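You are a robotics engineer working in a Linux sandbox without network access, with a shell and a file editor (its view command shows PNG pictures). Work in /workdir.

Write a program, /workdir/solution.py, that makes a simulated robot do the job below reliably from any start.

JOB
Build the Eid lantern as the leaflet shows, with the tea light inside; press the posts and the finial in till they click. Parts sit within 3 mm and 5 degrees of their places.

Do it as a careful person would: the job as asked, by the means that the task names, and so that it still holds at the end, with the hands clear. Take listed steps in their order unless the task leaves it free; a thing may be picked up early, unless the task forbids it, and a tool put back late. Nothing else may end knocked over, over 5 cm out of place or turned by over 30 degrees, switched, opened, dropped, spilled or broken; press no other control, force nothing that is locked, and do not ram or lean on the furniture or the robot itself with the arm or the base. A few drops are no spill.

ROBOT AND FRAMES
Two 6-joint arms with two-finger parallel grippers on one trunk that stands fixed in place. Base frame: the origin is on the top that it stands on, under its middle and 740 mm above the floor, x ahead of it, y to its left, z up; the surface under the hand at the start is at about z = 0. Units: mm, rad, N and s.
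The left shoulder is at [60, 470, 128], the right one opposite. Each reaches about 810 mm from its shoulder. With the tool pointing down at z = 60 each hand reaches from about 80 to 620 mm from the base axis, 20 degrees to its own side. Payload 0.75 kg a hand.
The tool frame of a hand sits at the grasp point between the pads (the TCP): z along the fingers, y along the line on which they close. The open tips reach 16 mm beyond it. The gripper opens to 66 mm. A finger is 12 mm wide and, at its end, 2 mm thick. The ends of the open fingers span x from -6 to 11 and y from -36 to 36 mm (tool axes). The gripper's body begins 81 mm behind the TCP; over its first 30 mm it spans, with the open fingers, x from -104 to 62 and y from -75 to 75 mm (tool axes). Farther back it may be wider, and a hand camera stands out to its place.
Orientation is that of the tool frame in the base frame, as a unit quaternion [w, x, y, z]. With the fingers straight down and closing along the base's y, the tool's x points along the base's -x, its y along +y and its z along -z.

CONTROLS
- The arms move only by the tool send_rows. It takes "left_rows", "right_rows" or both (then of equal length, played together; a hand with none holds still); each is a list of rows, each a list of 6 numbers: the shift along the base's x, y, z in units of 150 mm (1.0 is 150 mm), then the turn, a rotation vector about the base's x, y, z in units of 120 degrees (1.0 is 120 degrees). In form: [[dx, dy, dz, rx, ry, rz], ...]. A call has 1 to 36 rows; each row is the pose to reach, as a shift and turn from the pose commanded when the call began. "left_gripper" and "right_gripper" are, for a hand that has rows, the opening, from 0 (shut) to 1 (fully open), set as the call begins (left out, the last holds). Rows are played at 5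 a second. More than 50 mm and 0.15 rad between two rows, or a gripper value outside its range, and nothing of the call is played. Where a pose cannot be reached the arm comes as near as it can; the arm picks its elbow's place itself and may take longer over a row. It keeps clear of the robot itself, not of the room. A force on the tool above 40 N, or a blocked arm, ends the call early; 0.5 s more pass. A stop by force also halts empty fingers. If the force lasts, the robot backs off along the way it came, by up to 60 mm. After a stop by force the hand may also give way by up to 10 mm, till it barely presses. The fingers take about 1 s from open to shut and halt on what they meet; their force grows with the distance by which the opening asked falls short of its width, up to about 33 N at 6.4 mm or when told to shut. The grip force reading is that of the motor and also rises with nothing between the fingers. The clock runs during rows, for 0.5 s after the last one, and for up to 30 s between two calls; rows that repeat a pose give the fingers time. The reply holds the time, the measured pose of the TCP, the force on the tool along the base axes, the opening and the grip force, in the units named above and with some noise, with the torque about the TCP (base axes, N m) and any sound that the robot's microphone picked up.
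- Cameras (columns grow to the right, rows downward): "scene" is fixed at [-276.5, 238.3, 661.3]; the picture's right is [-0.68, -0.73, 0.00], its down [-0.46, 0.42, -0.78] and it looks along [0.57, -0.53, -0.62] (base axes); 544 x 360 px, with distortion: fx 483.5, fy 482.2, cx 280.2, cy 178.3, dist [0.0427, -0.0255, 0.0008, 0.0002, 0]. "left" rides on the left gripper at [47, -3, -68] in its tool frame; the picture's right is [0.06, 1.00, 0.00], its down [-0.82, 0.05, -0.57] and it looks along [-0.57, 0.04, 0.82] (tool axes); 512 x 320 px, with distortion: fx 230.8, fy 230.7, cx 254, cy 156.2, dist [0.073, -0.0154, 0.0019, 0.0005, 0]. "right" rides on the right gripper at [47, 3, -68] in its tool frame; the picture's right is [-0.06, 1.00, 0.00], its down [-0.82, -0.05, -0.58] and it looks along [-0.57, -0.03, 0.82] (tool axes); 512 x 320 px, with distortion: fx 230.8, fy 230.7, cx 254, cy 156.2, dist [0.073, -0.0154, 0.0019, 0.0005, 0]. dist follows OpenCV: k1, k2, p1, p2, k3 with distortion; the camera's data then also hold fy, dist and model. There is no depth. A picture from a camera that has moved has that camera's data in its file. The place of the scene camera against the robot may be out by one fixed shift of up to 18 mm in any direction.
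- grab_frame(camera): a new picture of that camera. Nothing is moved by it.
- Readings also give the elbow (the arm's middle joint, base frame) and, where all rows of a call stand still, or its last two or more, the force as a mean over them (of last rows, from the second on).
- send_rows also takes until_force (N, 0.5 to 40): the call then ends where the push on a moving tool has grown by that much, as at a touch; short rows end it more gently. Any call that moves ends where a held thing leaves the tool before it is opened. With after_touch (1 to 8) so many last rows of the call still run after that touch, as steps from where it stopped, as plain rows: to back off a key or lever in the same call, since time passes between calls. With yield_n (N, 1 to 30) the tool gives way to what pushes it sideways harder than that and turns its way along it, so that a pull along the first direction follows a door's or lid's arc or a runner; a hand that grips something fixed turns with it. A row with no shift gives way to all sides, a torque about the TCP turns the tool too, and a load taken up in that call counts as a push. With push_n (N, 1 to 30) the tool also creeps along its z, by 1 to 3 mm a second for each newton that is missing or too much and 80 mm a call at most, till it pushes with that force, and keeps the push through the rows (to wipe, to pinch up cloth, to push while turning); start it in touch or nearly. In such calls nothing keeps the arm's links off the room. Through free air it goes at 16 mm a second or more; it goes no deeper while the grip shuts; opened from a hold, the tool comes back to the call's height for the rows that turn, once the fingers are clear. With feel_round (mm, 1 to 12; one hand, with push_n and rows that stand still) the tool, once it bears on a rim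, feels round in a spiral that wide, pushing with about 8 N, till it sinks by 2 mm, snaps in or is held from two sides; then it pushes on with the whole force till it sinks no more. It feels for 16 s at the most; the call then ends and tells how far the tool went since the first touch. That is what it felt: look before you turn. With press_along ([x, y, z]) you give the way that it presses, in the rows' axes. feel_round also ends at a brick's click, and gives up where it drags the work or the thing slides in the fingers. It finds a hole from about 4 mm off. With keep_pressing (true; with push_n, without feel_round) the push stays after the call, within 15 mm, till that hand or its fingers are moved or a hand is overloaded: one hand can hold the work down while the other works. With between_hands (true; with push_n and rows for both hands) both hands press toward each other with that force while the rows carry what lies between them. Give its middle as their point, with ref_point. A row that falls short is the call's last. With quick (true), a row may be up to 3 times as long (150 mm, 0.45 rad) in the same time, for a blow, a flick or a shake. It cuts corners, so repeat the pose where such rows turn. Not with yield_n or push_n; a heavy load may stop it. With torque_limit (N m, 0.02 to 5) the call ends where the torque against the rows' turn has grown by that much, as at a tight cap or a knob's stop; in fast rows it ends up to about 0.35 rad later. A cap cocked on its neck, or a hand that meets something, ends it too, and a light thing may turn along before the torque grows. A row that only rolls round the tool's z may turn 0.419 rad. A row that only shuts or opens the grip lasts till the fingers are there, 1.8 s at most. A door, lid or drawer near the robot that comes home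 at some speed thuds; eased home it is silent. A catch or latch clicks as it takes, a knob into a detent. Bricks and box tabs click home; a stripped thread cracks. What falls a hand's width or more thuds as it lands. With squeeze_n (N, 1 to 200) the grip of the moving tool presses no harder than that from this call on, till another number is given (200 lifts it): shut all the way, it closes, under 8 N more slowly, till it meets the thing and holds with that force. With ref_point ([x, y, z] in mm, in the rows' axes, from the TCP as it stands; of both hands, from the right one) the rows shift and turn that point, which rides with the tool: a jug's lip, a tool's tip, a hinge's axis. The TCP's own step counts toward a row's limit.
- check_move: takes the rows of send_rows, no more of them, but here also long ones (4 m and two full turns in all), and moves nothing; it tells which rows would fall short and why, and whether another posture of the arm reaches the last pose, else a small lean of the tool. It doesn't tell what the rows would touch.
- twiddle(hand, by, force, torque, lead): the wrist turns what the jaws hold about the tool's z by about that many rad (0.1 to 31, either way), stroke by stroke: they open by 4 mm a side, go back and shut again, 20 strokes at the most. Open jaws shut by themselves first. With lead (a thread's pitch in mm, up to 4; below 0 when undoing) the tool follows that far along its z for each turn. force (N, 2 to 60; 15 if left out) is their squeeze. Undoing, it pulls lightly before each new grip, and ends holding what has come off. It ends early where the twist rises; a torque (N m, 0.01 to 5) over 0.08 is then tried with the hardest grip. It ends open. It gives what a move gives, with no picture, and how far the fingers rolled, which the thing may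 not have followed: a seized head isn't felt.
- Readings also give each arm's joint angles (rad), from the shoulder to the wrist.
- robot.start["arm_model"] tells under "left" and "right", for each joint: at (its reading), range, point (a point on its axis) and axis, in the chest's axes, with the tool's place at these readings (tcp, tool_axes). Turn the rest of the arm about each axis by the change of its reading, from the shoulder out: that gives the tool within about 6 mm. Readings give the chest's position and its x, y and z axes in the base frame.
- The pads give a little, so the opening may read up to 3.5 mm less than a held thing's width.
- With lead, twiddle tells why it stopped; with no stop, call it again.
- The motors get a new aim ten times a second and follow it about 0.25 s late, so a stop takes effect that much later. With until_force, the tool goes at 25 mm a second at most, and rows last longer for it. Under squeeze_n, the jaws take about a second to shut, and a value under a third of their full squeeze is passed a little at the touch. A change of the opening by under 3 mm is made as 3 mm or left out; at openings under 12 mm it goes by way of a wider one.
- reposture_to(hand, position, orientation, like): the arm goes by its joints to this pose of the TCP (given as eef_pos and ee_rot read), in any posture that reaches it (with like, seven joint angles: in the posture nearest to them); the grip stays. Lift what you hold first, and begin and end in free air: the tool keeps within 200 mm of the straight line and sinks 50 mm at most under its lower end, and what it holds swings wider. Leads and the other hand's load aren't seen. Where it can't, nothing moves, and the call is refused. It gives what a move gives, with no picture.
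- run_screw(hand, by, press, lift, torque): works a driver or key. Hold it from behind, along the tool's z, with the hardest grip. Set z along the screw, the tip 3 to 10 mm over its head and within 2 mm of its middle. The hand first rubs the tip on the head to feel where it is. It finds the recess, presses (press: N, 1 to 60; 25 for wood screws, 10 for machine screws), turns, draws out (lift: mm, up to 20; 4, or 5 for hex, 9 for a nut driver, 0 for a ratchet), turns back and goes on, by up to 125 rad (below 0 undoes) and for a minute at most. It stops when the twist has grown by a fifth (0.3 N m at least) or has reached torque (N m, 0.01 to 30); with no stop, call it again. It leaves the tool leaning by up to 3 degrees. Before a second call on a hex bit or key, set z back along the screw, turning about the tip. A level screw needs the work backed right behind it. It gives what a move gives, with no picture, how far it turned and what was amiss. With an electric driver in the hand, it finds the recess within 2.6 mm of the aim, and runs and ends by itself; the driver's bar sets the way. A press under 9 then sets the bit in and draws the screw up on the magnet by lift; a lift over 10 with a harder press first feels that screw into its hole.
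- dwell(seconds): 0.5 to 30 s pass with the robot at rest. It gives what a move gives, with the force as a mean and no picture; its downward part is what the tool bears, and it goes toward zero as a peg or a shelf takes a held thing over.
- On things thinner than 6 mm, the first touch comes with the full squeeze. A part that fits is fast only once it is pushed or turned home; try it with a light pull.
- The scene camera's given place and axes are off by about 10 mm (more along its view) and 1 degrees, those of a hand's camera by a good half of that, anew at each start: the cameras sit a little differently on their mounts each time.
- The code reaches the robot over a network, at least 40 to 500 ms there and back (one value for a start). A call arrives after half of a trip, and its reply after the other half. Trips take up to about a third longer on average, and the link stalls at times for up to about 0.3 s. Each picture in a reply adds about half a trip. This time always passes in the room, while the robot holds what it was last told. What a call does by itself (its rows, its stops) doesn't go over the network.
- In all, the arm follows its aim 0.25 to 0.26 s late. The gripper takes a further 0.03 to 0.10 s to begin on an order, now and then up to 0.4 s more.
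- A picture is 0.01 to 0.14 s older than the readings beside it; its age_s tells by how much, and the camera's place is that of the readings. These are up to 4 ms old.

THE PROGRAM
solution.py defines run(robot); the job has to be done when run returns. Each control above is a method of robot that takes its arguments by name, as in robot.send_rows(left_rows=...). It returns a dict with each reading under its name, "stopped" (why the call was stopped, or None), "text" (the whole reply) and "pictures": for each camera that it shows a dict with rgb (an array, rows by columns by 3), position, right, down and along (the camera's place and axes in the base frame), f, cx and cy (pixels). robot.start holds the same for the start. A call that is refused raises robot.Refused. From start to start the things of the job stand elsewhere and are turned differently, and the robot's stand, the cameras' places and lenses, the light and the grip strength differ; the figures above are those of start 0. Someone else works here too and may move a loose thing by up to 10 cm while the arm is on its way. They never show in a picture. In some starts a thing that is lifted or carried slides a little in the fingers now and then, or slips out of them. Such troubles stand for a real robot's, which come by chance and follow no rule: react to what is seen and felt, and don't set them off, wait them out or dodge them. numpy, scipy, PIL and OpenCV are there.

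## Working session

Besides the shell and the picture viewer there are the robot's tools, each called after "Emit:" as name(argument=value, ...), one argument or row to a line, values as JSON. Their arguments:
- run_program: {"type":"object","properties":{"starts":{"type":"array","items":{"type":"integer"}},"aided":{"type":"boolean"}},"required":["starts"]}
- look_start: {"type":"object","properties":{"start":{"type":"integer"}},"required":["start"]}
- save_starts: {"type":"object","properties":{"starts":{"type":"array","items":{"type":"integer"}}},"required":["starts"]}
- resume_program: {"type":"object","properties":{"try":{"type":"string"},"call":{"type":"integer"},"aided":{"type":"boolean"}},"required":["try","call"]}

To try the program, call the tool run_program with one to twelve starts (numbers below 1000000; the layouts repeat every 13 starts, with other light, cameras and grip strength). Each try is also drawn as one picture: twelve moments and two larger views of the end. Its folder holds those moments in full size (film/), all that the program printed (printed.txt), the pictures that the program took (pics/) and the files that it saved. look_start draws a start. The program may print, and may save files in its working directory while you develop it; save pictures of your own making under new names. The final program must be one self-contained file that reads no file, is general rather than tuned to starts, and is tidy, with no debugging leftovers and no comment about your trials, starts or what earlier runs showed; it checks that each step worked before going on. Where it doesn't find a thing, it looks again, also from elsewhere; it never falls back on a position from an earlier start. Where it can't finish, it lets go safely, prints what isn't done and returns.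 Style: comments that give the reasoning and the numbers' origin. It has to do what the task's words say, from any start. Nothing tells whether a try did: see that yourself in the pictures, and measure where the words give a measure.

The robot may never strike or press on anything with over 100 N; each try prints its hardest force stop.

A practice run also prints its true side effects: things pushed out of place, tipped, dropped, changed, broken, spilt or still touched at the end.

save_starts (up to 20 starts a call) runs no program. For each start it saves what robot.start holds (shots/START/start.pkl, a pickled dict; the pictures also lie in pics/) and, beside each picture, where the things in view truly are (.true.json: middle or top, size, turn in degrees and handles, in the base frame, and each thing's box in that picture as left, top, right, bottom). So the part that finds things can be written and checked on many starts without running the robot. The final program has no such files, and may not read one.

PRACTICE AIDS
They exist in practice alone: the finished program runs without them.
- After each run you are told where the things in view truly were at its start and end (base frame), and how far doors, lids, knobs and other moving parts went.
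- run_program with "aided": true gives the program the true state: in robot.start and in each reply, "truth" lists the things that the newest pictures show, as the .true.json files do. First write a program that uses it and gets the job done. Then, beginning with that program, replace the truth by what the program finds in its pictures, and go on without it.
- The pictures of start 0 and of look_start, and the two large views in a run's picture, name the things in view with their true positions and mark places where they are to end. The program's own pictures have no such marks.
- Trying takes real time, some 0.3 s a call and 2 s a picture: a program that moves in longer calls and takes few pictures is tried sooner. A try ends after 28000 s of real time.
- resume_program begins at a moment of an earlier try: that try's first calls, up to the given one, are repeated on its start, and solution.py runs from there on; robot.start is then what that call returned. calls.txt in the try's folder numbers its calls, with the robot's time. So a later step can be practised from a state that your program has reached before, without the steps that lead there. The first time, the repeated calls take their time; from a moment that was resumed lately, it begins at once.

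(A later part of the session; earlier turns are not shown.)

```bash
cd /workdir && cat src/e_world.py
```

```text
# ---------------------------------------------------------------- where things are

class Thing:
    """A shape with its pose on what carries it: the table (None), another thing, or the arm."""

    def __init__(self, name, shape, slot):
        self.name, self.shape, self.slot = name, shape, slot
        self.pose, self.on = None, None

    def root(self):
        return self.on.root() if isinstance(self.on, Thing) else self


class World:
    """The things' poses and the arm's errors, with one covariance for all (an extended Kalman filter).

    Every picture so improves both, and most of all the place of a held part against its target."""

    def __init__(self, arm):
        self.arm, self.things = arm, []
        self.cov = np.diag(arm.ERROR_SPREAD ** 2)
        self.last_q = arm.q

    def add(self, name, shape):
        thing = Thing(name, shape, len(self.cov) + np.arange(6))
        self.cov = np.pad(self.cov, (0, 6))
        self.things.append(thing)
        return thing

    def put(self, thing, T, spread, on=None):
        """Start afresh with a thing."""
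        thing.pose, thing.on = T, on
        self.cov[thing.slot] = 0
        self.cov[:, thing.slot] = 0
        self.doubt(thing, spread)

    def doubt(self, thing, spread):
        """Let a thing have shifted and turned by so much: a held one in the tool's frame, any other in
        its own. If that lies on its side, its y is taken to be up, however it has rolled."""
        effect, axes = np.eye(6), thing.pose[:3, :3]
        if thing.on is self.arm:
            effect[:3, 3:] = np.cross(np.eye(3), thing.pose[:3, 3]).T
        else:
            lying = np.array([np.cross(Z, axes[:, 2]), Z, axes[:, 2]]).T
            effect[:3, :3] = effect[3:, 3:] = axes if abs(axes[2, 2]) > 0.5 else lying
        self.cov[np.ix_(thing.slot, thing.slot)] += effect * np.square(spread) @ effect.T

    def where(self, thing):
        carrier = np.eye(4) if thing.on is None else self.arm.tool() if thing.on is self.arm else self.where(thing.on)
        return carrier @ thing.pose

    def known(self, thing):
        return thing.pose is not None and (thing.on in (None, self.arm) or self.known(thing.on))

    def fit(self, pictures, wanted, reach=20.0):
        """Fit the wanted things to some pictures, changing nothing yet."""
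        arm = self.arm
        free = list(dict.fromkeys(list(wanted) + [t.root() for t in wanted]))
        shown = list(wanted) + [t for t in self.things if self.known(t) and t not in wanted]
        slots = np.concatenate([np.arange(len(arm.errors))] + [t.slot for t in free])
        part = {t: slice(len(arm.errors) + 6 * k, len(arm.errors) + 6 * k + 6) for k, t in enumerate(free)}
        fingers = {picture: fingers_in(picture, arm.mount, picture.opening) for picture in pictures}

        def items(picture, x):
            to_camera = {arm: inv(arm.mount), None: inv(arm.camera(picture, arm.errors + x[:len(arm.errors)]))}

            def place(t):
                if t not in to_camera:
                    to_camera[t] = place(t.on) @ (moved(t.pose, x[part[t]]) if t in part else t.pose)
                return to_camera[t]
            return [(picture, t.shape, place(t), t in wanted) for t in shown] + fingers[picture]

        # What the error model leaves out grows with the way that the joints have come since the last fit.
        cov = self.cov.copy()
        way = np.linalg.norm(pictures[-1].q - self.last_q)
        seat = np.arange(len(arm.errors) - 6, len(arm.errors))
        cov[seat, seat] += np.repeat([0.4, 0.08 * DEG], 3) ** 2 * min(way + 0.02, 1.5)
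        fit = Fit(lambda x: [item for p in pictures for item in items(p, x)], cov[np.ix_(slots, slots)], reach=reach)
        fit.picture, fit.slots, fit.before = pictures[-1], slots, cov
        counts, found, quality = (np.reshape(list(figure.values()), (len(pictures), -1))
                                  for figure in (fit.count, fit.found, fit.quality))
        weights = counts / np.maximum(counts.sum(0), 1)
        fit.counts, fit.shares, fit.merits = (dict(zip(wanted, figure.sum(0)))
                                              for figure in (counts, found * weights, quality * weights))
        fit.poses = {t: moved(t.pose, fit.x[part[t]]) for t in wanted}
        fit.shows = lambda t: fit.counts[t] >= 12 and fit.shares[t] > t.shape.least_share
        return fit

    def keep(self, fit):
        """Take a fit over. What was not in it follows as far as its errors go together with those that were."""
        inner = fit.before[np.ix_(fit.slots, fit.slots)]
        gain = np.linalg.solve(inner, fit.before[fit.slots]).T
        change = gain @ fit.x
        cov = fit.before - gain @ (inner - fit.cov) @ gain.T
        self.cov, self.last_q = (cov + cov.T) / 2, fit.picture.q
        self.arm.errors = self.arm.errors + change[:len(self.arm.errors)]
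        for thing in self.things:
            if thing.pose is not None:
                thing.pose = moved(thing.pose, change[thing.slot])


class Plan:
    """The table from above, put together from pictures: colour maps at any height on a 2.5 mm grid.
    What lies behind the fingers, or behind the `hiding` things, is left out."""

    CELL = 2.5

    def __init__(self, world, pictures, low, high, hiding=()):
        arm = world.arm
        self.xy = np.stack(np.meshgrid(*[np.arange(a, b, self.CELL) for a, b in zip(low, high)]), -1)
        self.views, self._maps = [], {}
        for picture in pictures:
            free = np.ones(picture.rgb.shape[:2], np.float32)
            to_camera = inv(arm.camera(picture))
            in_view = [(t.shape, inv(arm.mount) @ t.pose if t.on is arm else to_camera @ world.where(t)) for t in hiding]
            for shape, T in in_view + [item[1:3] for item in fingers_in(picture, arm.mount, picture.opening)]:
                for _, corners in shape.solids:
                    ends = apply(T, corners)
                    lines = np.vstack([np.linspace(a, ends, 12).reshape(-1, 3) for a in ends])
                    outline = picture.project(lines[lines[:, 2] > 6]).clip(-2000, 2000)
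                    if len(outline):
                        cv2.fillConvexPoly(free, cv2.convexHull(outline.astype(np.int32)), 0)
            self.views.append((picture, to_camera, cv2.erode(free, np.ones((7, 7)))))

    def colour(self, colour, z):
        """The mean likeness to a colour at height z, and where any picture shows that level."""
        if (colour, z) not in self._maps:
            total = weight = 0
            for picture, to_camera, free in self.views:
                points = apply(to_camera, np.dstack([self.xy, np.full(self.xy.shape[:2], z)]))
                pixels = picture.project(points)
                # Steep views count most, since tall things hide least in them.
                steep = (inv(to_camera)[2, 3] - z) / np.linalg.norm(points, axis=2)
                shows = picture.sample(pixels, free) * picture.inside(pixels, 1) * (points[..., 2] > 20) * steep ** 6
                total, weight = total + shows * picture.sample(pixels, picture.map(colour)), weight + shows
            self._maps[colour, z] = (total / np.maximum(weight, 1e-6)).astype(np.float32), weight > 0.01
        return self._maps[colour, z]

    def sweep(self, shape, floor=0.0, allowed=True, most=4):
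        """The best places for a shape by its colour patches, as (score up to 1, place), the best first."""
        reach = max(np.abs(points[:, :2]).max() for _, points, _ in shape.patches) * 1.45
        half = int(reach / self.CELL) + 1
        yaws = np.linspace(0, shape.repeats, int(shape.repeats * min(reach, 130) / 8) + 1, endpoint=False)
        best, best_yaw = np.full(self.xy.shape[:2], -9.0), np.zeros(self.xy.shape[:2])
        for yaw in yaws:
            score = 0
            for colour, points, weight in shape.patches:
                like, seen = self.colour(colour, points[0, 2] + floor)
                cells = np.round(apply(turn(Z * yaw), points)[:, :2] / self.CELL).astype(int) + half
                kernel = np.zeros((2 * half + 1,) * 2, np.float32)
                np.add.at(kernel, (cells[:, 1], cells[:, 0]), weight / len(cells))
                # What no picture shows neither speaks for a place nor against it.
                score = score + cv2.filter2D(np.where(seen, like, np.float32(0.3)), -1, kernel)
            best_yaw, best = np.where(score > best, yaw, best_yaw), np.maximum(best, score)
        best = np.where(allowed, best / sum(max(weight, 0) for _, _, weight in shape.patches), -9)
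        places = []
        for _ in range(most):
            cell = np.unravel_index(best.argmax(), best.shape)
            places.append((best[cell], flat(*self.xy[cell], best_yaw[cell], floor)))
            best[np.linalg.norm(self.xy - self.xy[cell], axis=2) < 30] = -9
        return places

    def gold(self, points):
        """The pictures' votes on whether points in space are gold: up to 1 each for, and 1.5 against."""
        votes = 0
        for picture, to_camera, free in self.views:
            seen = apply(to_camera, points)
            pixels = picture.project(seen)
            # Closing fills a post's dark groove, and blurring makes its middle count most.
            like = cv2.morphologyEx(picture.map("gold"), cv2.MORPH_CLOSE, np.ones((5, 5)))
            vote = np.minimum(4 * picture.sample(pixels, cv2.GaussianBlur(like, (0, 0), 2)) - 1.5, 1)
            votes = votes + vote * picture.sample(pixels, free) * picture.inside(pixels) * (seen[..., 2] > 20)
        return votes

    def bar(self, allowed):
        """The pose of the middle of the gold bar, as long as a post and leaning anyhow, that the pictures
        best agree on; None if there is none. Guesses through pairs of gold points are bettered by trial."""
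        rng, xy = np.random.default_rng(0), self.xy[::2, ::2]
        grid = np.vstack([np.dstack([xy, np.full(xy.shape[:2], z)]) for z in range(8, 125, 5)])
        votes = np.where(np.vstack([allowed[::2, ::2]] * (len(grid) // len(xy))), self.gold(grid), 0)
        points = grid[votes > max(0.6 * votes.max(), 1.2)]
        if len(points) < 8:
            return None
        ends = points[rng.integers(len(points), size=(20000, 2))]
        apart = np.linalg.norm(ends[:, 1] - ends[:, 0], axis=1)
        ends = ends[(apart > 10) & (apart < POST_LENGTH)]
        along = np.r_[np.linspace(-46, 46, 13), -60, 60]
        for scatter in (10, 6, 4, 3, 2, 1.5, 1, 0):
            middle, axis = ends.mean(1, keepdims=True), unit(np.diff(ends, axis=1))
            votes, ends = self.gold(middle + along[:, None] * axis), middle + POST_LENGTH / 2 * axis * [[-1], [1]]
            # Gold beyond its ends counts against it, and so does sinking into the table.
            score = votes[:, :-2].sum(1) - 2 * votes[:, -2:].clip(0).sum(1) + (ends[..., 2].min(1) - 6).clip(max=0)
            ends = np.repeat(ends[np.argsort(-score)[:40]], 40, 0)
            ends += rng.normal(0, scatter, ends.shape)
        if not len(ends) or score.max() < 13:
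            return None
        axis = unit(ends[0, 1] - ends[0, 0])
        across = unit(np.cross(Z, axis))
        return pose(np.array([across, np.cross(axis, across), axis]).T, ends[0].mean(0))
```

```bash
cd /workdir && cat src/f_eyes.py
```

```text
# ---------------------------------------------------------------- finding things and getting about

def spread(shifts, degrees):
    return np.r_[shifts, np.array(degrees) * DEG]


def raised(T, height):
    return shift(z=height) @ T


def backed(T, height):
    """Raised within the plane between the fingers, so that a rolled hand passes what lies between them."""
    up = Z - T[2, 1] * T[:3, 1]
    return shift(*up * height / up[2]) @ T


class Bench:
    """The right arm at the table: what it knows of the things, how it finds them, and how it gets about."""

    AREA = ((20, -680), (640, 200))
    # (x, y, z, heading, lean): together these show the whole area from above.
    VIEWS = [(300, -400, 280, 0, -20), (150, -220, 280, 0, -20), (270, -220, 280, 0, -20),
             (380, -220, 270, 0, -15), (290, -100, 260, 60, -10)]
    MORE_VIEWS = [(220, -330, 290, 90, -15), (330, -300, 280, -90, -15), (300, -540, 270, 0, -15),
                  (200, -60, 260, 90, -5), (400, -120, 240, 30, 0)]
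    TRUNK_RADIUS = 45
    ON_TABLE = spread([15, 15, 0.05], [0.01, 0.01, 6])

    def __init__(self, robot):
        self.robot, self.arm = robot, Arm(robot, "right")
        self.world = world = World(self.arm)
        self.base, self.rack = world.add("base", BASE), world.add("rack", RACK)
        self.posts = [world.add("post", POST) for _ in RACK_POSTS]
        self.panels = [world.add("panel", PANELS["green"]) for _ in RACK_PANELS]
        self.tea_light, self.roof = world.add("tea light", TEA_LIGHT), world.add("roof", ROOF)
        self.finial, self.board = world.add("finial", FINIAL), world.add("board", BOARD)
        # How far off a sweep may leave each of them. The small ones may be on the board or half on it.
        self.sweep_spread = {self.base: self.ON_TABLE, self.rack: self.ON_TABLE, self.board: self.ON_TABLE,
                             self.tea_light: spread([4, 4, 5], [1.5, 1.5, 0.01]),
                             self.roof: spread([5, 5, 5], [5, 5, 5]), self.finial: spread([4, 5, 4], [1, 15, 12])}
        self.sweep_spread.update({post: spread([3, 3, 4], [3, 3, 15]) for post in self.posts})
        self.leaflet, self.base_yaw, self.held, self.homes, self.seats = np.zeros((0, 3)), 0.0, None, {}, {}
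        # The robot's own trunk, and this arm's column on its foot plate.
        column = [circle(75, z) for z in range(0, 200, 20)] + [circle(r, 20, 48) for r in (80, 100)]
        self.fixtures = np.vstack([np.vstack(column) + self.arm.shoulder * (1, 1, 0)]
                                  + [circle(self.TRUNK_RADIUS, z) for z in range(0, 200, 20)])

    # ---- finding

    def survey(self):
        arm, world = self.arm, self.world
        other = Arm(self.robot, "left")
        other.follow(other.arc_to(other.joints_for(shift(300, 420, 250) @ aimed(0))), 66)
        pictures = []
        for view in self.VIEWS:
            arm.follow(arm.arc_to(arm.joints_for(self.view_pose(*view))), 66)
            arm.wake()
            pictures.append(arm.look())
        arm.gains = table_gains([picture.rgb for picture in pictures])
        for picture in pictures:
            picture.rgb *= arm.gains.astype(np.float32)
        arm.mount = find_mount(pictures, arm.nominal_mount)
        # Till the base has taught the arm's errors, pictures do not fit together, so each is swept alone.
        if not any(self.find(self.base, [pictures[k]]) for k in (2, 3, 1, 0, 4)):
            self.search(self.base)
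        for picture in sorted(pictures, key=lambda p: np.linalg.norm(p.q - world.last_q))[1:]:
            self.study(picture, self.base)
        self.find_leaflet(pictures)
        self.find_wall(pictures)
        for post, T in zip(self.posts, RACK_POSTS):
            world.put(post, T, spread([0.3, 0.3, 0.1], [0.3, 0.3, 1]), self.rack)
        for panel, T in zip(self.panels, RACK_PANELS):
            world.put(panel, T, spread([0.5, 0.5, 0.1], [2, 0.1, 0.5]), self.rack)
        for thing in (self.rack, self.roof, self.tea_light, self.finial):
            if not self.find(thing, pictures):
                self.search(thing)
        self.find(self.board, pictures)
        self.read_colours(pictures)

    @staticmethod
    def view_pose(x, y, z, heading, lean):
        return shift(x, y, z) @ aimed(heading * DEG, lean * DEG)

    def find_leaflet(self, pictures):
        """The leaflet is the only wide white thing. It leans back by 20 degrees from its foot, 265 mm high."""
        plan = Plan(self.world, pictures, (380, -620), (720, 200))
        white = cv2.blur((plan.colour("white", 0)[0] > 0.15).astype(np.float32), (20, 20)) > 0.45
        foot = np.array([plan.xy[row, line.argmax()] for row, line in enumerate(white) if line.sum() > 20])
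        if len(foot) > 20:
            # Its straight foot is taken from the middle of the rows, where nothing stands before it.
            slope = np.median((foot[20:, 0] - foot[:-20, 0]) / (foot[20:, 1] - foot[:-20, 1]))
            x = np.median(foot[:, 0] - slope * foot[:, 1])
            ends = foot[np.abs(x + slope * foot[:, 1] - foot[:, 0]) < 20, 1]
            self.leaflet = np.array([(x + slope * y + 0.364 * z, y, z) for z in range(0, 280, 20)
                                     for y in np.arange(ends.min() - 30, ends.max() + 40, 20)]).reshape(-1, 3)

    def find_wall(self, pictures):
        """The room's wall runs along the table's right edge, some 20 mm beyond it."""
        plan = Plan(self.world, pictures, (100, -800), (400, -500))
        like, seen = plan.colour("table", 0)
        amount = (like * seen).sum(1) / np.maximum(seen.sum(1), 1)
        edge = plan.xy[np.argmax(amount > amount.max() / 2), 0, 1]
        wall = [(x, edge - 20, z) for x in range(0, 700, 25) for z in range(0, 500, 25)]
        self.fixtures = np.vstack([self.fixtures, wall])

    def read_colours(self, pictures):
        """The two panels whose faces show the most purple against green are the purple ones."""
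        face = np.array([(x, 0, z) for x in np.linspace(-33, 33, 12) for z in np.linspace(25, 92, 12)])
        purple = np.zeros(len(self.panels))
        for k, panel in enumerate(self.panels):
            seen = []
            for picture in pictures:
                to_camera = inv(self.arm.camera(picture))
                points = apply(to_camera @ self.world.where(panel), face)
                pixels = picture.project(points)
                shows = picture.inside(pixels) & (points[:, 2] > 20)
                for other in self.panels[:k] + self.panels[k + 1:]:
                    back = inv(to_camera @ self.world.where(other))
                    shows &= ~other.shape.hides(back[:3, 3], apply(back, points), 3)
                seen.append([picture.sample(pixels[None], picture.map(c))[0] @ shows for c in ("purple", "green")])
            amounts = np.sum(seen, 0)
            purple[k] = (amounts[0] + 1) / (amounts.sum() + 2)
        for rank, k in enumerate(np.argsort(-purple)):
            colour = "purple" if rank < 2 else "green"
            self.panels[k].name, self.panels[k].shape = colour + " panel", PANELS[colour]

    def within_bounds(self, plan):
        """The cells of a plan that are clear of the robot's trunk, and before the leaflet with its drawings."""
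        allowed = np.linalg.norm(plan.xy, axis=2) > self.TRUNK_RADIUS + 10
        if len(self.leaflet):
            foot = self.leaflet[self.leaflet[:, 2] == 0]
            allowed &= plan.xy[..., 0] < np.interp(plan.xy[..., 1], foot[:, 1], foot[:, 0], np.inf, np.inf)
        return allowed

    def close_ups(self, point):
        """Up to four pictures of a point from different sides, 230 mm off, with it just beyond the fingertips."""
        heading, pictures = np.arctan2(*(point - self.arm.shoulder)[1::-1]), []
        for lean, roll in ((-20, 0), (-5, 28), (15, 0), (-5, -28), (20, -25), (20, 25), (35, 0), (40, 25), (40, -25)):
            T = shift(*point) @ aimed(heading, lean * DEG, roll * DEG) @ shift(32, 0, -148)
            if len(pictures) < 4 and self.clearance(T, self.obstacles(), 66) > 15:
                with contextlib.suppress(Trouble):
                    self.travel(T, 66)
                    pictures.append(self.arm.look())
        return pictures

    def find_post(self, post, pictures):
        """A fallen post may lean on anything. So a streak of gold that no known thing explains is looked at
        from several sides. Its edges then tell how it is rolled, and at which end its peg is."""
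        world, post.pose, post.on = self.world, None, None
        golden = [t for t in world.things if world.known(t) and t not in (self.base, self.rack, self.board)]
        plan = Plan(world, pictures, *self.AREA, golden)
        allowed = self.within_bounds(plan)
        score, place = plan.sweep(POST, 0, allowed, 1)[0]
        # A post in full view scores 0.7, and what is not seen 0.3.
        if score < 0.45:
            return False
        pictures = self.close_ups(place[:3, 3] + 25 * Z)
        middle = Plan(world, pictures, *self.AREA, golden).bar(allowed) if len(pictures) > 1 else None
        if middle is None:
            return False
        return self.fit_post(post, pictures, middle)

    def fit_post(self, post, pictures, middle):
        """Fit a post whose middle is roughly known: first in every roll, then with its peg at either end."""
        world, play = self.world, self.sweep_spread[post]

        def fit_from(T, share):
            world.put(post, T, play * share)
            return world.fit(pictures, [post], 8)

        def peg(fit):
            return sum((marks.choose(fit.items[i][2], 1)[1] - 0.15)[marks.points[:, 2] < -0.5].sum()
                       for i, marks in fit.marks.items())
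        fits = [fit_from(middle @ flat(0, 0, roll * DEG, -POST_LENGTH / 2), 1) for roll in range(0, 90, 18)]
        fits += [fit_from(fit.poses[post], 1) for fit in fits]
        T = max(fits, key=lambda fit: fit.merits[post]).poses[post]
        ends = [T, T @ shift(z=POST_LENGTH) @ turn(X * np.pi)]
        fit = fit_from(max(ends, key=lambda U: peg(fit_from(U, 0.4))), 0.4)
        if fit.shows(post):
            world.keep(fit)
        else:
            post.pose = None
        return fit.shows(post)

    def find(self, thing, pictures, on_top=False):
        """Sweep the pictures for a loose thing's colours, and try the best places by its edges.
        It is sought on the table and the board, or with `on_top` on the rack, the base and the like."""
        world, thing.pose, thing.on = self.world, None, None
        plan = Plan(world, pictures, *self.AREA, [self.held] if self.held else [])
        allowed = self.within_bounds(plan)
        for other in (self.base, self.rack) + (() if thing is self.board else (self.roof, self.tea_light)):
            if other.on is None and world.known(other) and not on_top:
                own = (plan.xy - other.pose[:2, 3]) @ other.pose[:2, :2]
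                allowed &= (np.abs(own) > other.shape.corners[:, :2].max(0) + 3).any(2)
        floor = BASE_TOP if on_top else 0 if self.sweep_spread[thing] is self.ON_TABLE else BOARD_TOP / 2
        # Under its roof, the base is found by way of that.
        mark, on_thing = (self.roof, self.roof.pose) if self.roof.on is thing else (thing, np.eye(4))
        for score, place in plan.sweep(mark.shape, floor + on_thing[2, 3], allowed):
            # A big thing may be mostly hidden. The finial scores 0.6, and wood, being nearly gold, 0.15.
            if score < (0.3 if thing is self.finial else 0.1):
                break
            tries = []
            for rest in [mark.shape.rest] + mark.shape.mixups:
                T = place @ rest @ inv(on_thing)
                if thing is self.base:
                    # Of the square's four turns, the one nearest to the last keeps what is built on it in place.
                    T = T @ turn(Z * 90 * DEG * np.round(wrap(self.base_yaw - yaw_of(T)) / (90 * DEG)))
                world.put(thing, T, self.sweep_spread[thing])
                fits = [f for f in (world.fit([p], self.with_load(thing), 10) for p in pictures) if f.shows(mark)]
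                # From afar they look much alike, so a mix-up has to fit better by a tenth.
                merit = sum(f.shares[mark] - 0.1 * bool(tries) for f in fits)
                tries.append((merit, T, sorted(fits, key=lambda f: -f.shares[mark] * f.counts[mark])))
            _, thing.pose, fits = max(tries, key=lambda t: t[0])
            if fits:
                world.keep(fits[0])
                for fit in fits[1:3]:
                    self.study(fit.picture, thing)
                return True
        thing.pose = None
        return False

    def search(self, thing):
        """Look for a loose thing: a small one first from here, then any from high up, beginning over and
        round where it was."""
        if thing not in self.sweep_spread:
            raise Gone(f"the {thing.name} has fallen, and the hand can take it only standing")
        views = self.VIEWS + self.MORE_VIEWS
        if thing.pose is not None:
            x, y = self.world.where(thing)[:2, 3]
            heading = np.arctan2(y - self.arm.shoulder[1], x - self.arm.shoulder[0]) / DEG
            views = sorted(views, key=lambda v: np.hypot(v[0] + 30 - x, v[1] - y))
            # The robot's own trunk is in the way of views nearer than 100 mm.
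            views[2:2] = [(max(x + dx, 100), y + dy, 250, heading, -10) for dx, dy, _ in circle(120, 0, 6)]
        if self.base.pose is not None:
            self.base_yaw = yaw_of(self.base.pose)
        small = thing in (self.tea_light, self.roof, self.finial)
        if small and self.find(thing, [self.arm.look()]):
            return
        self.rise(240 - self.arm.tool()[2, 3])
        thing.pose, thing.on = None, None
        pictures = []
        for T in (self.reachable(self.view_pose(*view)) for view in views):
            with contextlib.suppress(Trouble):
                if self.clearance(T, self.obstacles(), 66) > 0:
                    self.travel(T, None if self.held else 66)
                    pictures.append(self.arm.look())
                    if self.find_post(thing, pictures[-1:]) if thing in self.posts else self.find(thing, pictures[-2:]):
                        return
        if not (small and any(self.find(thing, [picture], True) for picture in pictures)):
            raise Gone(f"the {thing.name} is nowhere to be seen")

    def with_load(self, *things):
        """These things with all that stands on them or that they stand on."""
        return [t for t in self.world.things if t.root() in [thing.root() for thing in things]]

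    def study(self, picture, *needed):
        """Learn from a picture about the needed things. Returns those of them that it does not show. Two
        things that stand on one vouch for it, and one of them does if it is merely out of sight."""
        wanted = self.with_load(*needed)
        while wanted:
            fit = self.world.fit([picture], wanted)
            wrong = [t for t in wanted if fit.counts[t] >= 12 and not fit.shows(t)]
            if not wrong:
                self.world.keep(fit)
                shown = [t for t in wanted if fit.shows(t)]
                vouched = [t for t in needed if sum(s.on is t for s in shown) >= (1 if t in wanted else 2)]
                return [t for t in needed if t not in shown + vouched]
            wanted.remove(min(wrong, key=fit.shares.get))
        return list(needed)

    # ---- getting about

    def obstacles(self, ignore=()):
        things = [t for t in self.world.things if self.world.known(t) and t is not self.held and t not in ignore]
        return np.vstack([self.leaflet, self.fixtures] + [apply(self.world.where(t), t.shape.cloud()) for t in things])

    def clearance(self, T, obstacles, opening=None, load=True):
        """The room between the obstacles and the hand at T, with its fingers and what it holds."""
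        opening = self.arm.opening if opening is None else opening
        parts = [(HAND, np.eye(4))] + [(finger, shift(y=side * opening / 2)) for side, finger in FINGERS]
        if self.held and load:
            parts.append((self.held.shape, self.held.pose))
        near = apply(inv(T), obstacles[np.linalg.norm(obstacles - T[:3, 3], axis=1) < 300])
        if apply(T, HAND.corners)[:, 2].min() < BOARD_TOP + 4:
            return -99
        over_table = apply(T @ parts[-1][1], parts[-1][0].corners)[:, 2].min() if self.held and load else 99
        return min(over_table, *(shape.distance(apply(inv(U), near)) for shape, U in parts))

    def reachable(self, T):
        """T, leant away from the shoulder as little as the arm needs, about the foot of what it holds."""
        pivot = (T @ self.held.pose if self.held else T)[:3, 3]
        axis = unit(np.cross(pivot - self.arm.shoulder, Z))
        for lean in np.arange(0, 46, 3) * DEG:
            leant = shift(*pivot) @ turn(axis * lean) @ shift(*-pivot) @ T
            if self.arm.joints_for(raised(leant, 5)) is not None:
                return leant
        return T

    def rise(self, height):
        """Straight up by so much, or by as much of it as the arm can."""
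        for h in np.arange(height, 0, -10):
            path = self.arm.line_to(self.reachable(raised(self.arm.tool(), h)))
            if path:
                self.arm.follow(path)
                self.arm.wake()
                return

    def route(self, T, level, speed):
        """The joints along a way to T: straight up to a height, over in an arc, and straight down."""
        arm = self.arm
        up, down = (self.reachable(raised(U, level - U[2, 3])) if level > U[2, 3] + 10 else None
                    for U in (arm.tool(), T))
        path = [arm.q] if up is None else arm.line_to(up, speed * 0.7)
        over = None if path is None else arm.joints_for(T if down is None else down, path[-1])
        if over is None:
            return None
        last = [] if down is None else arm.line_to(T, speed * 0.7, over)
        return None if last is None else path[up is None:] + arm.arc_to(over, speed, path[-1]) + last

    def free_route(self, T, opening=None):
        """The lowest route to T that passes 15 mm clear of everything, or as clear as its ends are.
        Failing that, a tighter and slower one, or None."""
        arm = self.arm
        obstacles, here = self.obstacles(), arm.tool()
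        width = max(arm.opening, opening or 0)
        ends = min(self.clearance(U, obstacles, width) for U in (here, T))
        for room, speed in ((min(15, ends - 2.5), 45), (min(8, ends - 4), 20), (min(3, ends - 4), 12)):
            for level in np.arange(min(here[2, 3], T[2, 3]), 380, 25):
                path = self.route(T, level, 10)
                if path and all(self.clearance(arm.tool(q), obstacles, width) > room for q in path):
                    return self.route(T, level, speed)
        return None

    def travel(self, T, opening=None):
        path = self.free_route(T, opening)
        if path is None:
            raise Trouble(f"there is no free way to {T[:3, 3].round()}")
        if not self.arm.follow(path, opening):
            raise Trouble(f"the arm was stopped on its way ({self.arm.stopped})")

    def best(self, poses, opening, obstacles, room=4, headroom=25, suits=None):
        """Which of some tool poses is the most upright and least twisted one that has room, can be
        reached, also from above, is rolled by under 45 degrees and `suits` what is to follow; else None."""
        costs = {}
        for k, T in enumerate(poses):
            q = self.arm.joints_for(T)
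            if q is not None and abs(T[2, 1]) < 0.7 and self.arm.joints_for(raised(T, headroom)) is not None:
                costs[k] = 3 * (np.pi - tilt_of(T)) + 0.25 * abs(q[3]) + 0.25 * abs(q[5]) + 2 * (abs(q[4]) < 0.5)
        for k in sorted(costs, key=costs.get):
            if all(self.clearance(raised(poses[k], h), obstacles, opening, False) > room for h in (0, 20, 40, 60)):
                if suits is None or suits(k):
                    return k
        return None
```

```bash
cd /workdir && sed -n 1,330p src/g_job.py
```

```text
# ---------------------------------------------------------------- grips and seats

class Grip:
    """How a part is taken: its width between the pads, their opening on the way to it, a function that
    lists the tool's poses for the part's pose, and whether the pads lie on flat faces. Grips are deep, since
    a part may slide down. `views` says how far aside of those poses, and above, the camera sees how it sits."""

    def __init__(self, width, opening, poses, flats=False, views=((0, 45), (0, 85))):
        self.width, self.opening, self.poses, self.flats, self.views = width, opening, poses, flats, views


class Seat:
    """A part's pose on another thing, the turns about its z that are as good, and the height above it
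    at which a near miss leaves the part."""

    def __init__(self, on, T, turns, rim):
        self.on, self.pose, self.turns, self.rim = on, T, turns, rim


def pinch(point, heading, lean=0.0):
    """The tool's pose with its fingertips at a point."""
    return shift(*point) @ aimed(heading, lean * DEG) @ shift(*-FINGERTIP)


def post_poses(T):
    return [T @ pinch((0, 0, POST_LENGTH - 25), heading, lean) for heading in QUARTERS for lean in range(0, 25, 4)]


def fallen_post_poses(places, angles, roll=0):
    """At places along it, at angles to it (0 is from its top) and rolled against its faces, with the tips
    5 mm past its axis, and without the rest of it meeting the hand."""
    grips = [pinch((0, 0, z), way + off * DEG, a) @ shift(z=5)
             for z, way, a, off in itertools.product(places, QUARTERS, angles, sorted({roll, -roll}))]
    grips = [G for G in grips if HAND.distance(apply(inv(G), POST.cloud())) > 5]
    return lambda T: [T @ G for G in grips]


def panel_poses(T):
    """It leans in its slot, and the fingers will set it upright. The camera has to see its near lower corner,
    so the more the hand must lean for reach, the nearer to that edge it grips. Beyond 12 degrees the upper
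    corner would be in the pads' shadow; then it grips in the middle, where a slide won't turn the panel."""
    T = flat(*T[:2, 3], yaw_of(T), T[2, 3])
    across = {lean: 22 - 0.7 * lean - PANEL_WIDTH / 2 if lean <= 12 else 0 for lean in range(0, 49, 4)}
    return [T @ turn(Z * a) @ pinch((x, 0, PANEL_HEIGHT - 20), 0, lean) for a in HALVES for lean, x in across.items()]


def tea_light_poses(T, headings=ALL_ROUND, leans=(0,), height=RING_HEIGHT):
    """As low on its wall as the ring will let the fingertips go."""
    return [pinch(T[:3, 3] + (height + abs(lean) / 10) * Z, heading, lean) @ shift(x=1.5)
            for heading in headings for lean in leans]


def roof_poses(T):
    return [T @ pinch((0, 0, COLLAR_TOP - 16), heading, lean) for heading in QUARTERS for lean in (0, 8, 16, 24)]


def finial_poses(T, leans=(32,), ways=(np.pi,), rolls=(0, 14, -14)):
    """High on the barrel, with the tips past its axis to a millimetre over the table. It has to be stood up
    by a quarter turn, so the hand leans a third of that toward the peg, and the rest back over the roof."""
    x, y, z = apply(T, (0, 0, 12))
    along = flat(x, y, np.arctan2(T[1, 2], T[0, 2]), z)
    return [along @ turn(X * roll * DEG) @ pinch((0, 0, 0), way, lean) @ shift(z=6.5)
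            for way in ways for lean in leans for roll in rolls]


def crescent_poses(T, yaw):
    """For the standing finial: on the crescent's solid foot, with the pads in the plane that it is to take."""
    return [pinch(apply(T, (0, 0, 20)), yaw + a, lean) for a in HALVES for lean in range(0, 45, 4)]


POST_GRIP = Grip(16, 36, post_poses, True)
TEA_LIGHT_GRIP = Grip(38, 62, tea_light_poses)
# A panel's height shows only from the side, and so do the posts under the roof.
PANEL_GRIP = Grip(2, 20, panel_poses, True, [(aside, 45) for aside in (-70, 70, -45, 45)])
ROOF_GRIP = Grip(28, 50, roof_poses, False, [(aside, 45) for aside in (125, -125, 90, -90)])
FINIAL_GRIP = Grip(18, 27, finial_poses)
# Held near its top and at 60 degrees at most, a post can be stood up with the hand clear of the table.
POST_BY_TOP = Grip(16, 30, fallen_post_poses((85, 70), range(-60, 61, 10)), True)
# For fetching them out of a tight spot, any grip will do.
POST_ANYHOW = [Grip(16, 28, fallen_post_poses((50, 70, 30, 92, 8), range(-130, 131, 10), roll), True)
               for roll in (0, 16, 32)]
TEA_LIGHT_ANYHOW = Grip(38, 56, lambda T: tea_light_poses(T, leans=(0, 12, -12, 24, -24, 36)))
FINIAL_ANYHOW = Grip(18, 27, lambda T: finial_poses(T, range(-39, 40, 13), HALVES, range(-28, 29, 14)))


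def squared(T, flats):
    """A thing's pose in the tool frame once the pads have shut on it: its axis lies between them,
    and with `flats` a pair of its faces lies against them."""
    axis = T[:3, 2]
    T = shift(*FINGERTIP) @ turn(np.cross(axis, unit(axis * (1, 0, 1)))) @ shift(*-FINGERTIP) @ T
    if flats:
        T = T @ turn(Z * wrap(np.arctan2(T[1, 1], T[1, 0]), 90 * DEG))
    return shift(y=-T[1, 3]) @ T


# ---------------------------------------------------------------- taking parts and putting them down

class Handling(Bench):
    JOSTLED = spread([1.5, 1.5, 0], [0, 0, 0.8])
    # The pads keep a part in their plane to a few tenths; within it, it may sit anyhow.
    IN_GRIP = spread([1, 0.2, 1], [0.35, 1.5, 0.35])
    CREEP = spread([0.3, 0.05, 0.5], [0.05, 0.3, 0.05])
    DROPPED = spread([1.5, 1.5, 3], [3, 3, 3])
    FAST = spread([0.1] * 3, [0.1, 0.1, 0.3])
    earlier_clicks = 0

    def see(self, *things):
        """Learn from a new picture. Returns those of the things that it does not show."""
        picture = self.arm.look()
        if self.held:
            self.follow_slide(picture)
        missing = self.study(picture, *things)
        if not missing:
            return []
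        for root in {thing.root() for thing in missing} - {self.held}:
            self.world.doubt(root, self.sweep_spread.get(root, self.DROPPED) * 0.6)
        return self.study(picture, *things)

    def reconsider(self, picture, part, poses, play):
        """A part's long edges can hide from a plain fit that it has shifted along them. So other poses are
        tried, each give or take `play`, and one is taken if it fits clearly better. Returns whether one is."""
        world, kept = self.world, part.pose
        best, cov, fit = kept, world.cov.copy(), world.fit([picture], [part])
        merit, count = fit.merits[part] + 0.03, fit.counts[part]
        for T in poses:
            world.put(part, T, play, part.on)
            fit = world.fit([picture], [part])
            if fit.merits[part] > merit and fit.counts[part] > 0.6 * count and fit.shows(part):
                best, merit = fit.poses[part], fit.merits[part]
        part.pose, world.cov = best, cov
        return best is not kept

    def follow_slide(self, picture):
        """The held part may have slid down in the fingers."""
        part, up = self.held, self.arm.tool()[2, :3]
        self.world.doubt(part, self.CREEP)
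        # A round part may also roll. One with flat faces turns only as far as its weight has a lever.
        flats = part in self.posts + self.panels
        lever = np.linalg.norm(np.cross(apply(part.pose, part.shape.corners.mean(0)) - FINGERTIP, up))
        play = spread([1.5, 0.15, 2.5], [0.3, 0.8 + lever / 5, 0.3]) if flats else spread([1.5, 0.3, 2.5], [1, 4, 2])
        lower = [shift(*-drop * up) @ squared(part.pose, flats) for drop in (1, 5, 9, 13)]
        if self.reconsider(picture, part, lower, play):
            self.world.doubt(part, self.IN_GRIP)

    def jostled(self, thing):
        """A thing may have slid a little since it was last seen, and panels may lean the other way."""
        self.world.doubt(thing, self.JOSTLED)
        for panel in self.panels:
            if panel.on is thing is self.rack:
                self.world.doubt(panel, spread([0.3, 0.5, 0], [2, 0, 0.3]))

    def over(self, seat, height, a=0.0):
        return self.world.where(seat.on) @ seat.pose @ flat(0, 0, a, height)

    def way_to(self, part, grip, T, seat=None, ignore=(), coming=(), room=4):
        """Which of a grip's poses is best for a part at T; None if there is none. The hand is to reach the
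        seat with it, and to be 12 mm clear of obstacles yet to come, as pressing drags the base that far."""
        obstacles, poses = self.obstacles([part, *ignore]), grip.poses(T)

        def suits(k):
            ends = [self.over(seat, seat.rim, a) @ inv(T) @ poses[k] for a in seat.turns] if seat else []
            return (all(self.best([poses[k]], grip.opening, cloud, 12) is not None for cloud in coming)
                    and (not seat or self.best(ends, grip.width, obstacles, 6, 30) is not None))
        # What it lies on is no obstacle, as the grips are made to stay just clear of that.
        under = (np.linalg.norm(obstacles[:, :2] - T[:2, 3], axis=1) < 6) & (obstacles[:, 2] < T[2, 3] + 5)
        standing = obstacles[obstacles[:, 2] > obstacles[under, 2].max(initial=0) + 1]
        return self.best(poses, grip.opening, standing, room, suits=suits)

    def take(self, part, grip, seat=None, ignore=()):
        """Shut the fingers on a part, with a look from 60 and from 20 mm above."""
        arm, world, root = self.arm, self.world, part.root()
        # A part is looked for together with what it is on. But the roof hides that, and on the roof
        # the finial hardly shows from above, gold on gold.
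        under = part if part is self.roof else part.on or part
        sought = (under,) if under is self.roof else (under, part)
        for _ in range(4):
            # Where room is scarce, less will do; last of all a fingertip may graze an edge.
            ways = (self.way_to(part, grip, world.where(part), seat, ignore, room=room) for room in (4, 1.5, -1))
            k = next((k for k in ways if k is not None), None)
            if k is None:
                raise Trouble(f"the hand finds no way to take the {part.name}")

            def above(height):
                return self.reachable(backed(grip.poses(world.where(part))[k], height))
            self.travel(above(60), grip.opening)
            self.jostled(root)
            for height in (20, 7):
                missing, idle = self.see(*sought), arm.force[2]
                if missing or not arm.straight(above(height)):
                    break
            if under in missing:
                self.search(root)
                continue
            if root is not self.base:
                self.homes[part] = Seat(part.on, part.pose, HALVES, RACK_DEPTH)
            if missing:
                raise Lost(f"the {part.name} is not where it was")
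            if arm.force[2] > idle + 7 or not arm.funnel(FINGERTIP, apply(above(0), FINGERTIP), 3.5):
                arm.relax()
            arm.grip(0)
            # The pads give, so the opening reads up to 3.5 mm short; on nothing they read 0.
            # A loose post may be caught by two of its edges, which are 22.6 mm apart.
            if max(grip.width - 4.5, 0.4) < arm.opening < (23 if root in self.posts else grip.width + 2):
                flats = grip.flats and arm.opening < grip.width + 2
                world.put(part, squared(inv(arm.tool()) @ world.where(part), flats), self.IN_GRIP, arm)
                self.held = part
                return
            arm.grip(grip.opening)
        raise Trouble(f"the {part.name} could not be gripped")

    def pick(self, part, grip, seat=None, ignore=()):
        """Take a part and lift it till it is clear of everything."""
        self.take(part, grip, seat, ignore)
        T = self.world.where(part)
        around = apply(inv(T), self.obstacles())
        lift = next(h for h in range(22, 400, 10) if part.shape.distance(around - h * T[2, :3]) > 6)
        self.arm.straight(self.reachable(raised(self.arm.tool(), lift)), 10, free=False)

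    def let_go(self, T, on, opening, play):
        """Open and rise. The part is then thought to be at T on what carries it, give or take `play`."""
        if self.arm.opening < opening - 3:
            self.arm.relax()
            self.arm.grip(opening)
        self.world.put(self.held, T, play, on)
        self.held = None
        self.rise(45)
        self.jostled(self.base)

    def lay(self, T):
        """Lower the held part onto the table or the board, at T, and let go."""
        arm, part = self.arm, self.held
        self.travel(raised(T @ inv(part.pose), 25))
        self.see(part)
        arm.straight(raised(T @ inv(part.pose), 8), 10)
        arm.funnel(part.pose[:3, 3], T[:3, 3] - 3 * Z)
        opening = arm.opening + (20 if part in self.posts else 11)
        self.let_go(T, None, opening, self.sweep_spread[part] * (1, 1, 0.1, 1, 1, 1))

    def set_down(self):
        """Lower whatever is between the fingers till something bears it, and open them."""
        arm = self.arm
        if arm.holding > 0.4:
            arm.funnel(FINGERTIP, apply(arm.tool(), FINGERTIP) * (1, 1, 0))
            arm.relax()
            arm.grip(arm.opening + 15)

    def put_back(self):
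        """Return the held part to where it was taken from."""
        part, home = self.held, self.homes[self.held]
        if home.on is None:
            self.lay(home.pose)
        else:
            self.enter(home, 20, 2, 3)
            self.let_go(home.pose, home.on, self.arm.opening + 15, self.DROPPED / 2)

    def on_board(self, spot, margin):
        if not self.world.known(self.board):
            return False
        return (np.abs(apply(inv(self.board.pose), (*spot, 0))[:2]) < BOARD.corners[:, :2].max(0) - margin).all()

    def free_spot(self, rest, grip, ignore=(), coming=()):
        """The nearest place in which to lay the held part, resting so, with ample room to take it by `grip`."""
        arm, part, obstacles = self.arm, self.held, self.obstacles()
        here, radius = self.world.where(part)[:2, 3], max(np.abs(apply(rest, part.shape.corners)[:, :2]).max(), 35) + 15
        standing = obstacles[obstacles[:, 2] > BOARD_TOP + 1]
        # If it sits rolled in the fingers, it is laid down rolled, to keep the hand off the table.
        rolls = (0, 90, -90, 180) if part in self.posts else sorted(range(-90, 91, 10), key=abs)
        rests = [rest @ turn(Z * roll * DEG) for roll in rolls]
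        rest = next((T for T in rests if self.clearance(T @ inv(part.pose), obstacles[:0], load=False) > 0), rest)
        spots = [np.array([x, y]) for x in range(130, 520, 25) for y in range(-600, -80, 25)]
        spots = [spot for spot in spots if 220 < np.linalg.norm(arm.shoulder[:2] - spot) < 490]
        for room, spot in itertools.product((12, 5), sorted(spots, key=lambda p: np.linalg.norm(p - here))):
            # It has to be the bare table, or the bare board well within its edges.
            near = obstacles[np.linalg.norm(obstacles[:, :2] - spot, axis=1) < radius, 2]
            if len(near) and not (near.max() < BOARD_TOP + 1 and self.on_board(spot, radius - 10)):
                continue
            inward = np.arctan2(*(arm.shoulder[:2] - spot)[::-1])
            lies = [flat(*spot, inward + a, near.max(initial=0)) @ rest for a in ALL_ROUND[::2]]
            hands = [T @ inv(part.pose) for T in lies]

            def roomy(k):
                return self.way_to(part, grip, lies[k], None, ignore, coming, room) is not None
            # A round part has room in all its turns or in none.
            if part.shape.repeats or roomy(0):
                k = self.best(hands, grip.opening, standing,
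                              suits=lambda k: roomy(k) and self.free_route(raised(hands[k], 25)))
                if k is not None:
                    return lies[k]
        raise Trouble(f"there is no free spot for the {part.name}")

    def hover(self, seat, a, looks):
        """Bring the held part over its seat by way of some (sideways, height) looks. Returns what they miss."""
        for n, (y, height) in enumerate(looks):
            T = self.over(seat, seat.rim + height, a) @ inv(self.held.pose)
            if y:
                views = [T @ shift(abs(y) / 4, y * share) for share in (1, 0.8, 0.6)]
                self.travel(next((U for U in views if self.arm.joints_for(U) is not None), self.reachable(views[0])))
            elif n:
                self.arm.straight(T, 10)
            else:
                self.travel(T)
            if not n:
                self.jostled(seat.on.root())
            missing = self.see(seat.on, self.held)
            if missing:
                return missing
        if y:
            self.travel(self.over(seat, seat.rim + 25, a) @ inv(self.held.pose))
            self.arm.straight(self.over(seat, seat.rim + 10, a) @ inv(self.held.pose), 10)
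        return []

    def enter(self, seat, opening, goal, newtons, looks=((0, 22), (0, 9)), ignore=()):
        """Lower the held part to `goal` mm above its seat and press with so many newtons; with none, it has
        to get there freely. It is in once a picture shows it clearly below the rim, or the fingertips down
        on the rim; else it is tried again, also a little aside. Returns the turn that was used."""
        arm, world, part = self.arm, self.world, self.held
        low = part.shape.corners[:, 2].min()
        # How far the pictures may be out: a panel is seen edge-on, and the finial is small and round.
        unsure = (4, 0.3) if part in self.panels else (1.2, 1.2) if part is self.finial else (0.6, 0.6)
        for aside in np.array([(0, 0), (0, 0), (0.4, 1), (-0.4, -1), (1, -0.4), (-1, 0.4), (0, 0)]) * unsure:
            ends = [self.over(seat, seat.rim, a) @ inv(part.pose) for a in seat.turns]
            k = self.best(ends, opening, self.obstacles(ignore), 2.5)
            if k is None:
                raise Trouble(f"the hand finds no way to bring the {part.name} to its place")
            missing = self.hover(seat, seat.turns[k], looks)
            if seat.on in missing:
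                self.search(seat.on.root())
            if missing:
```

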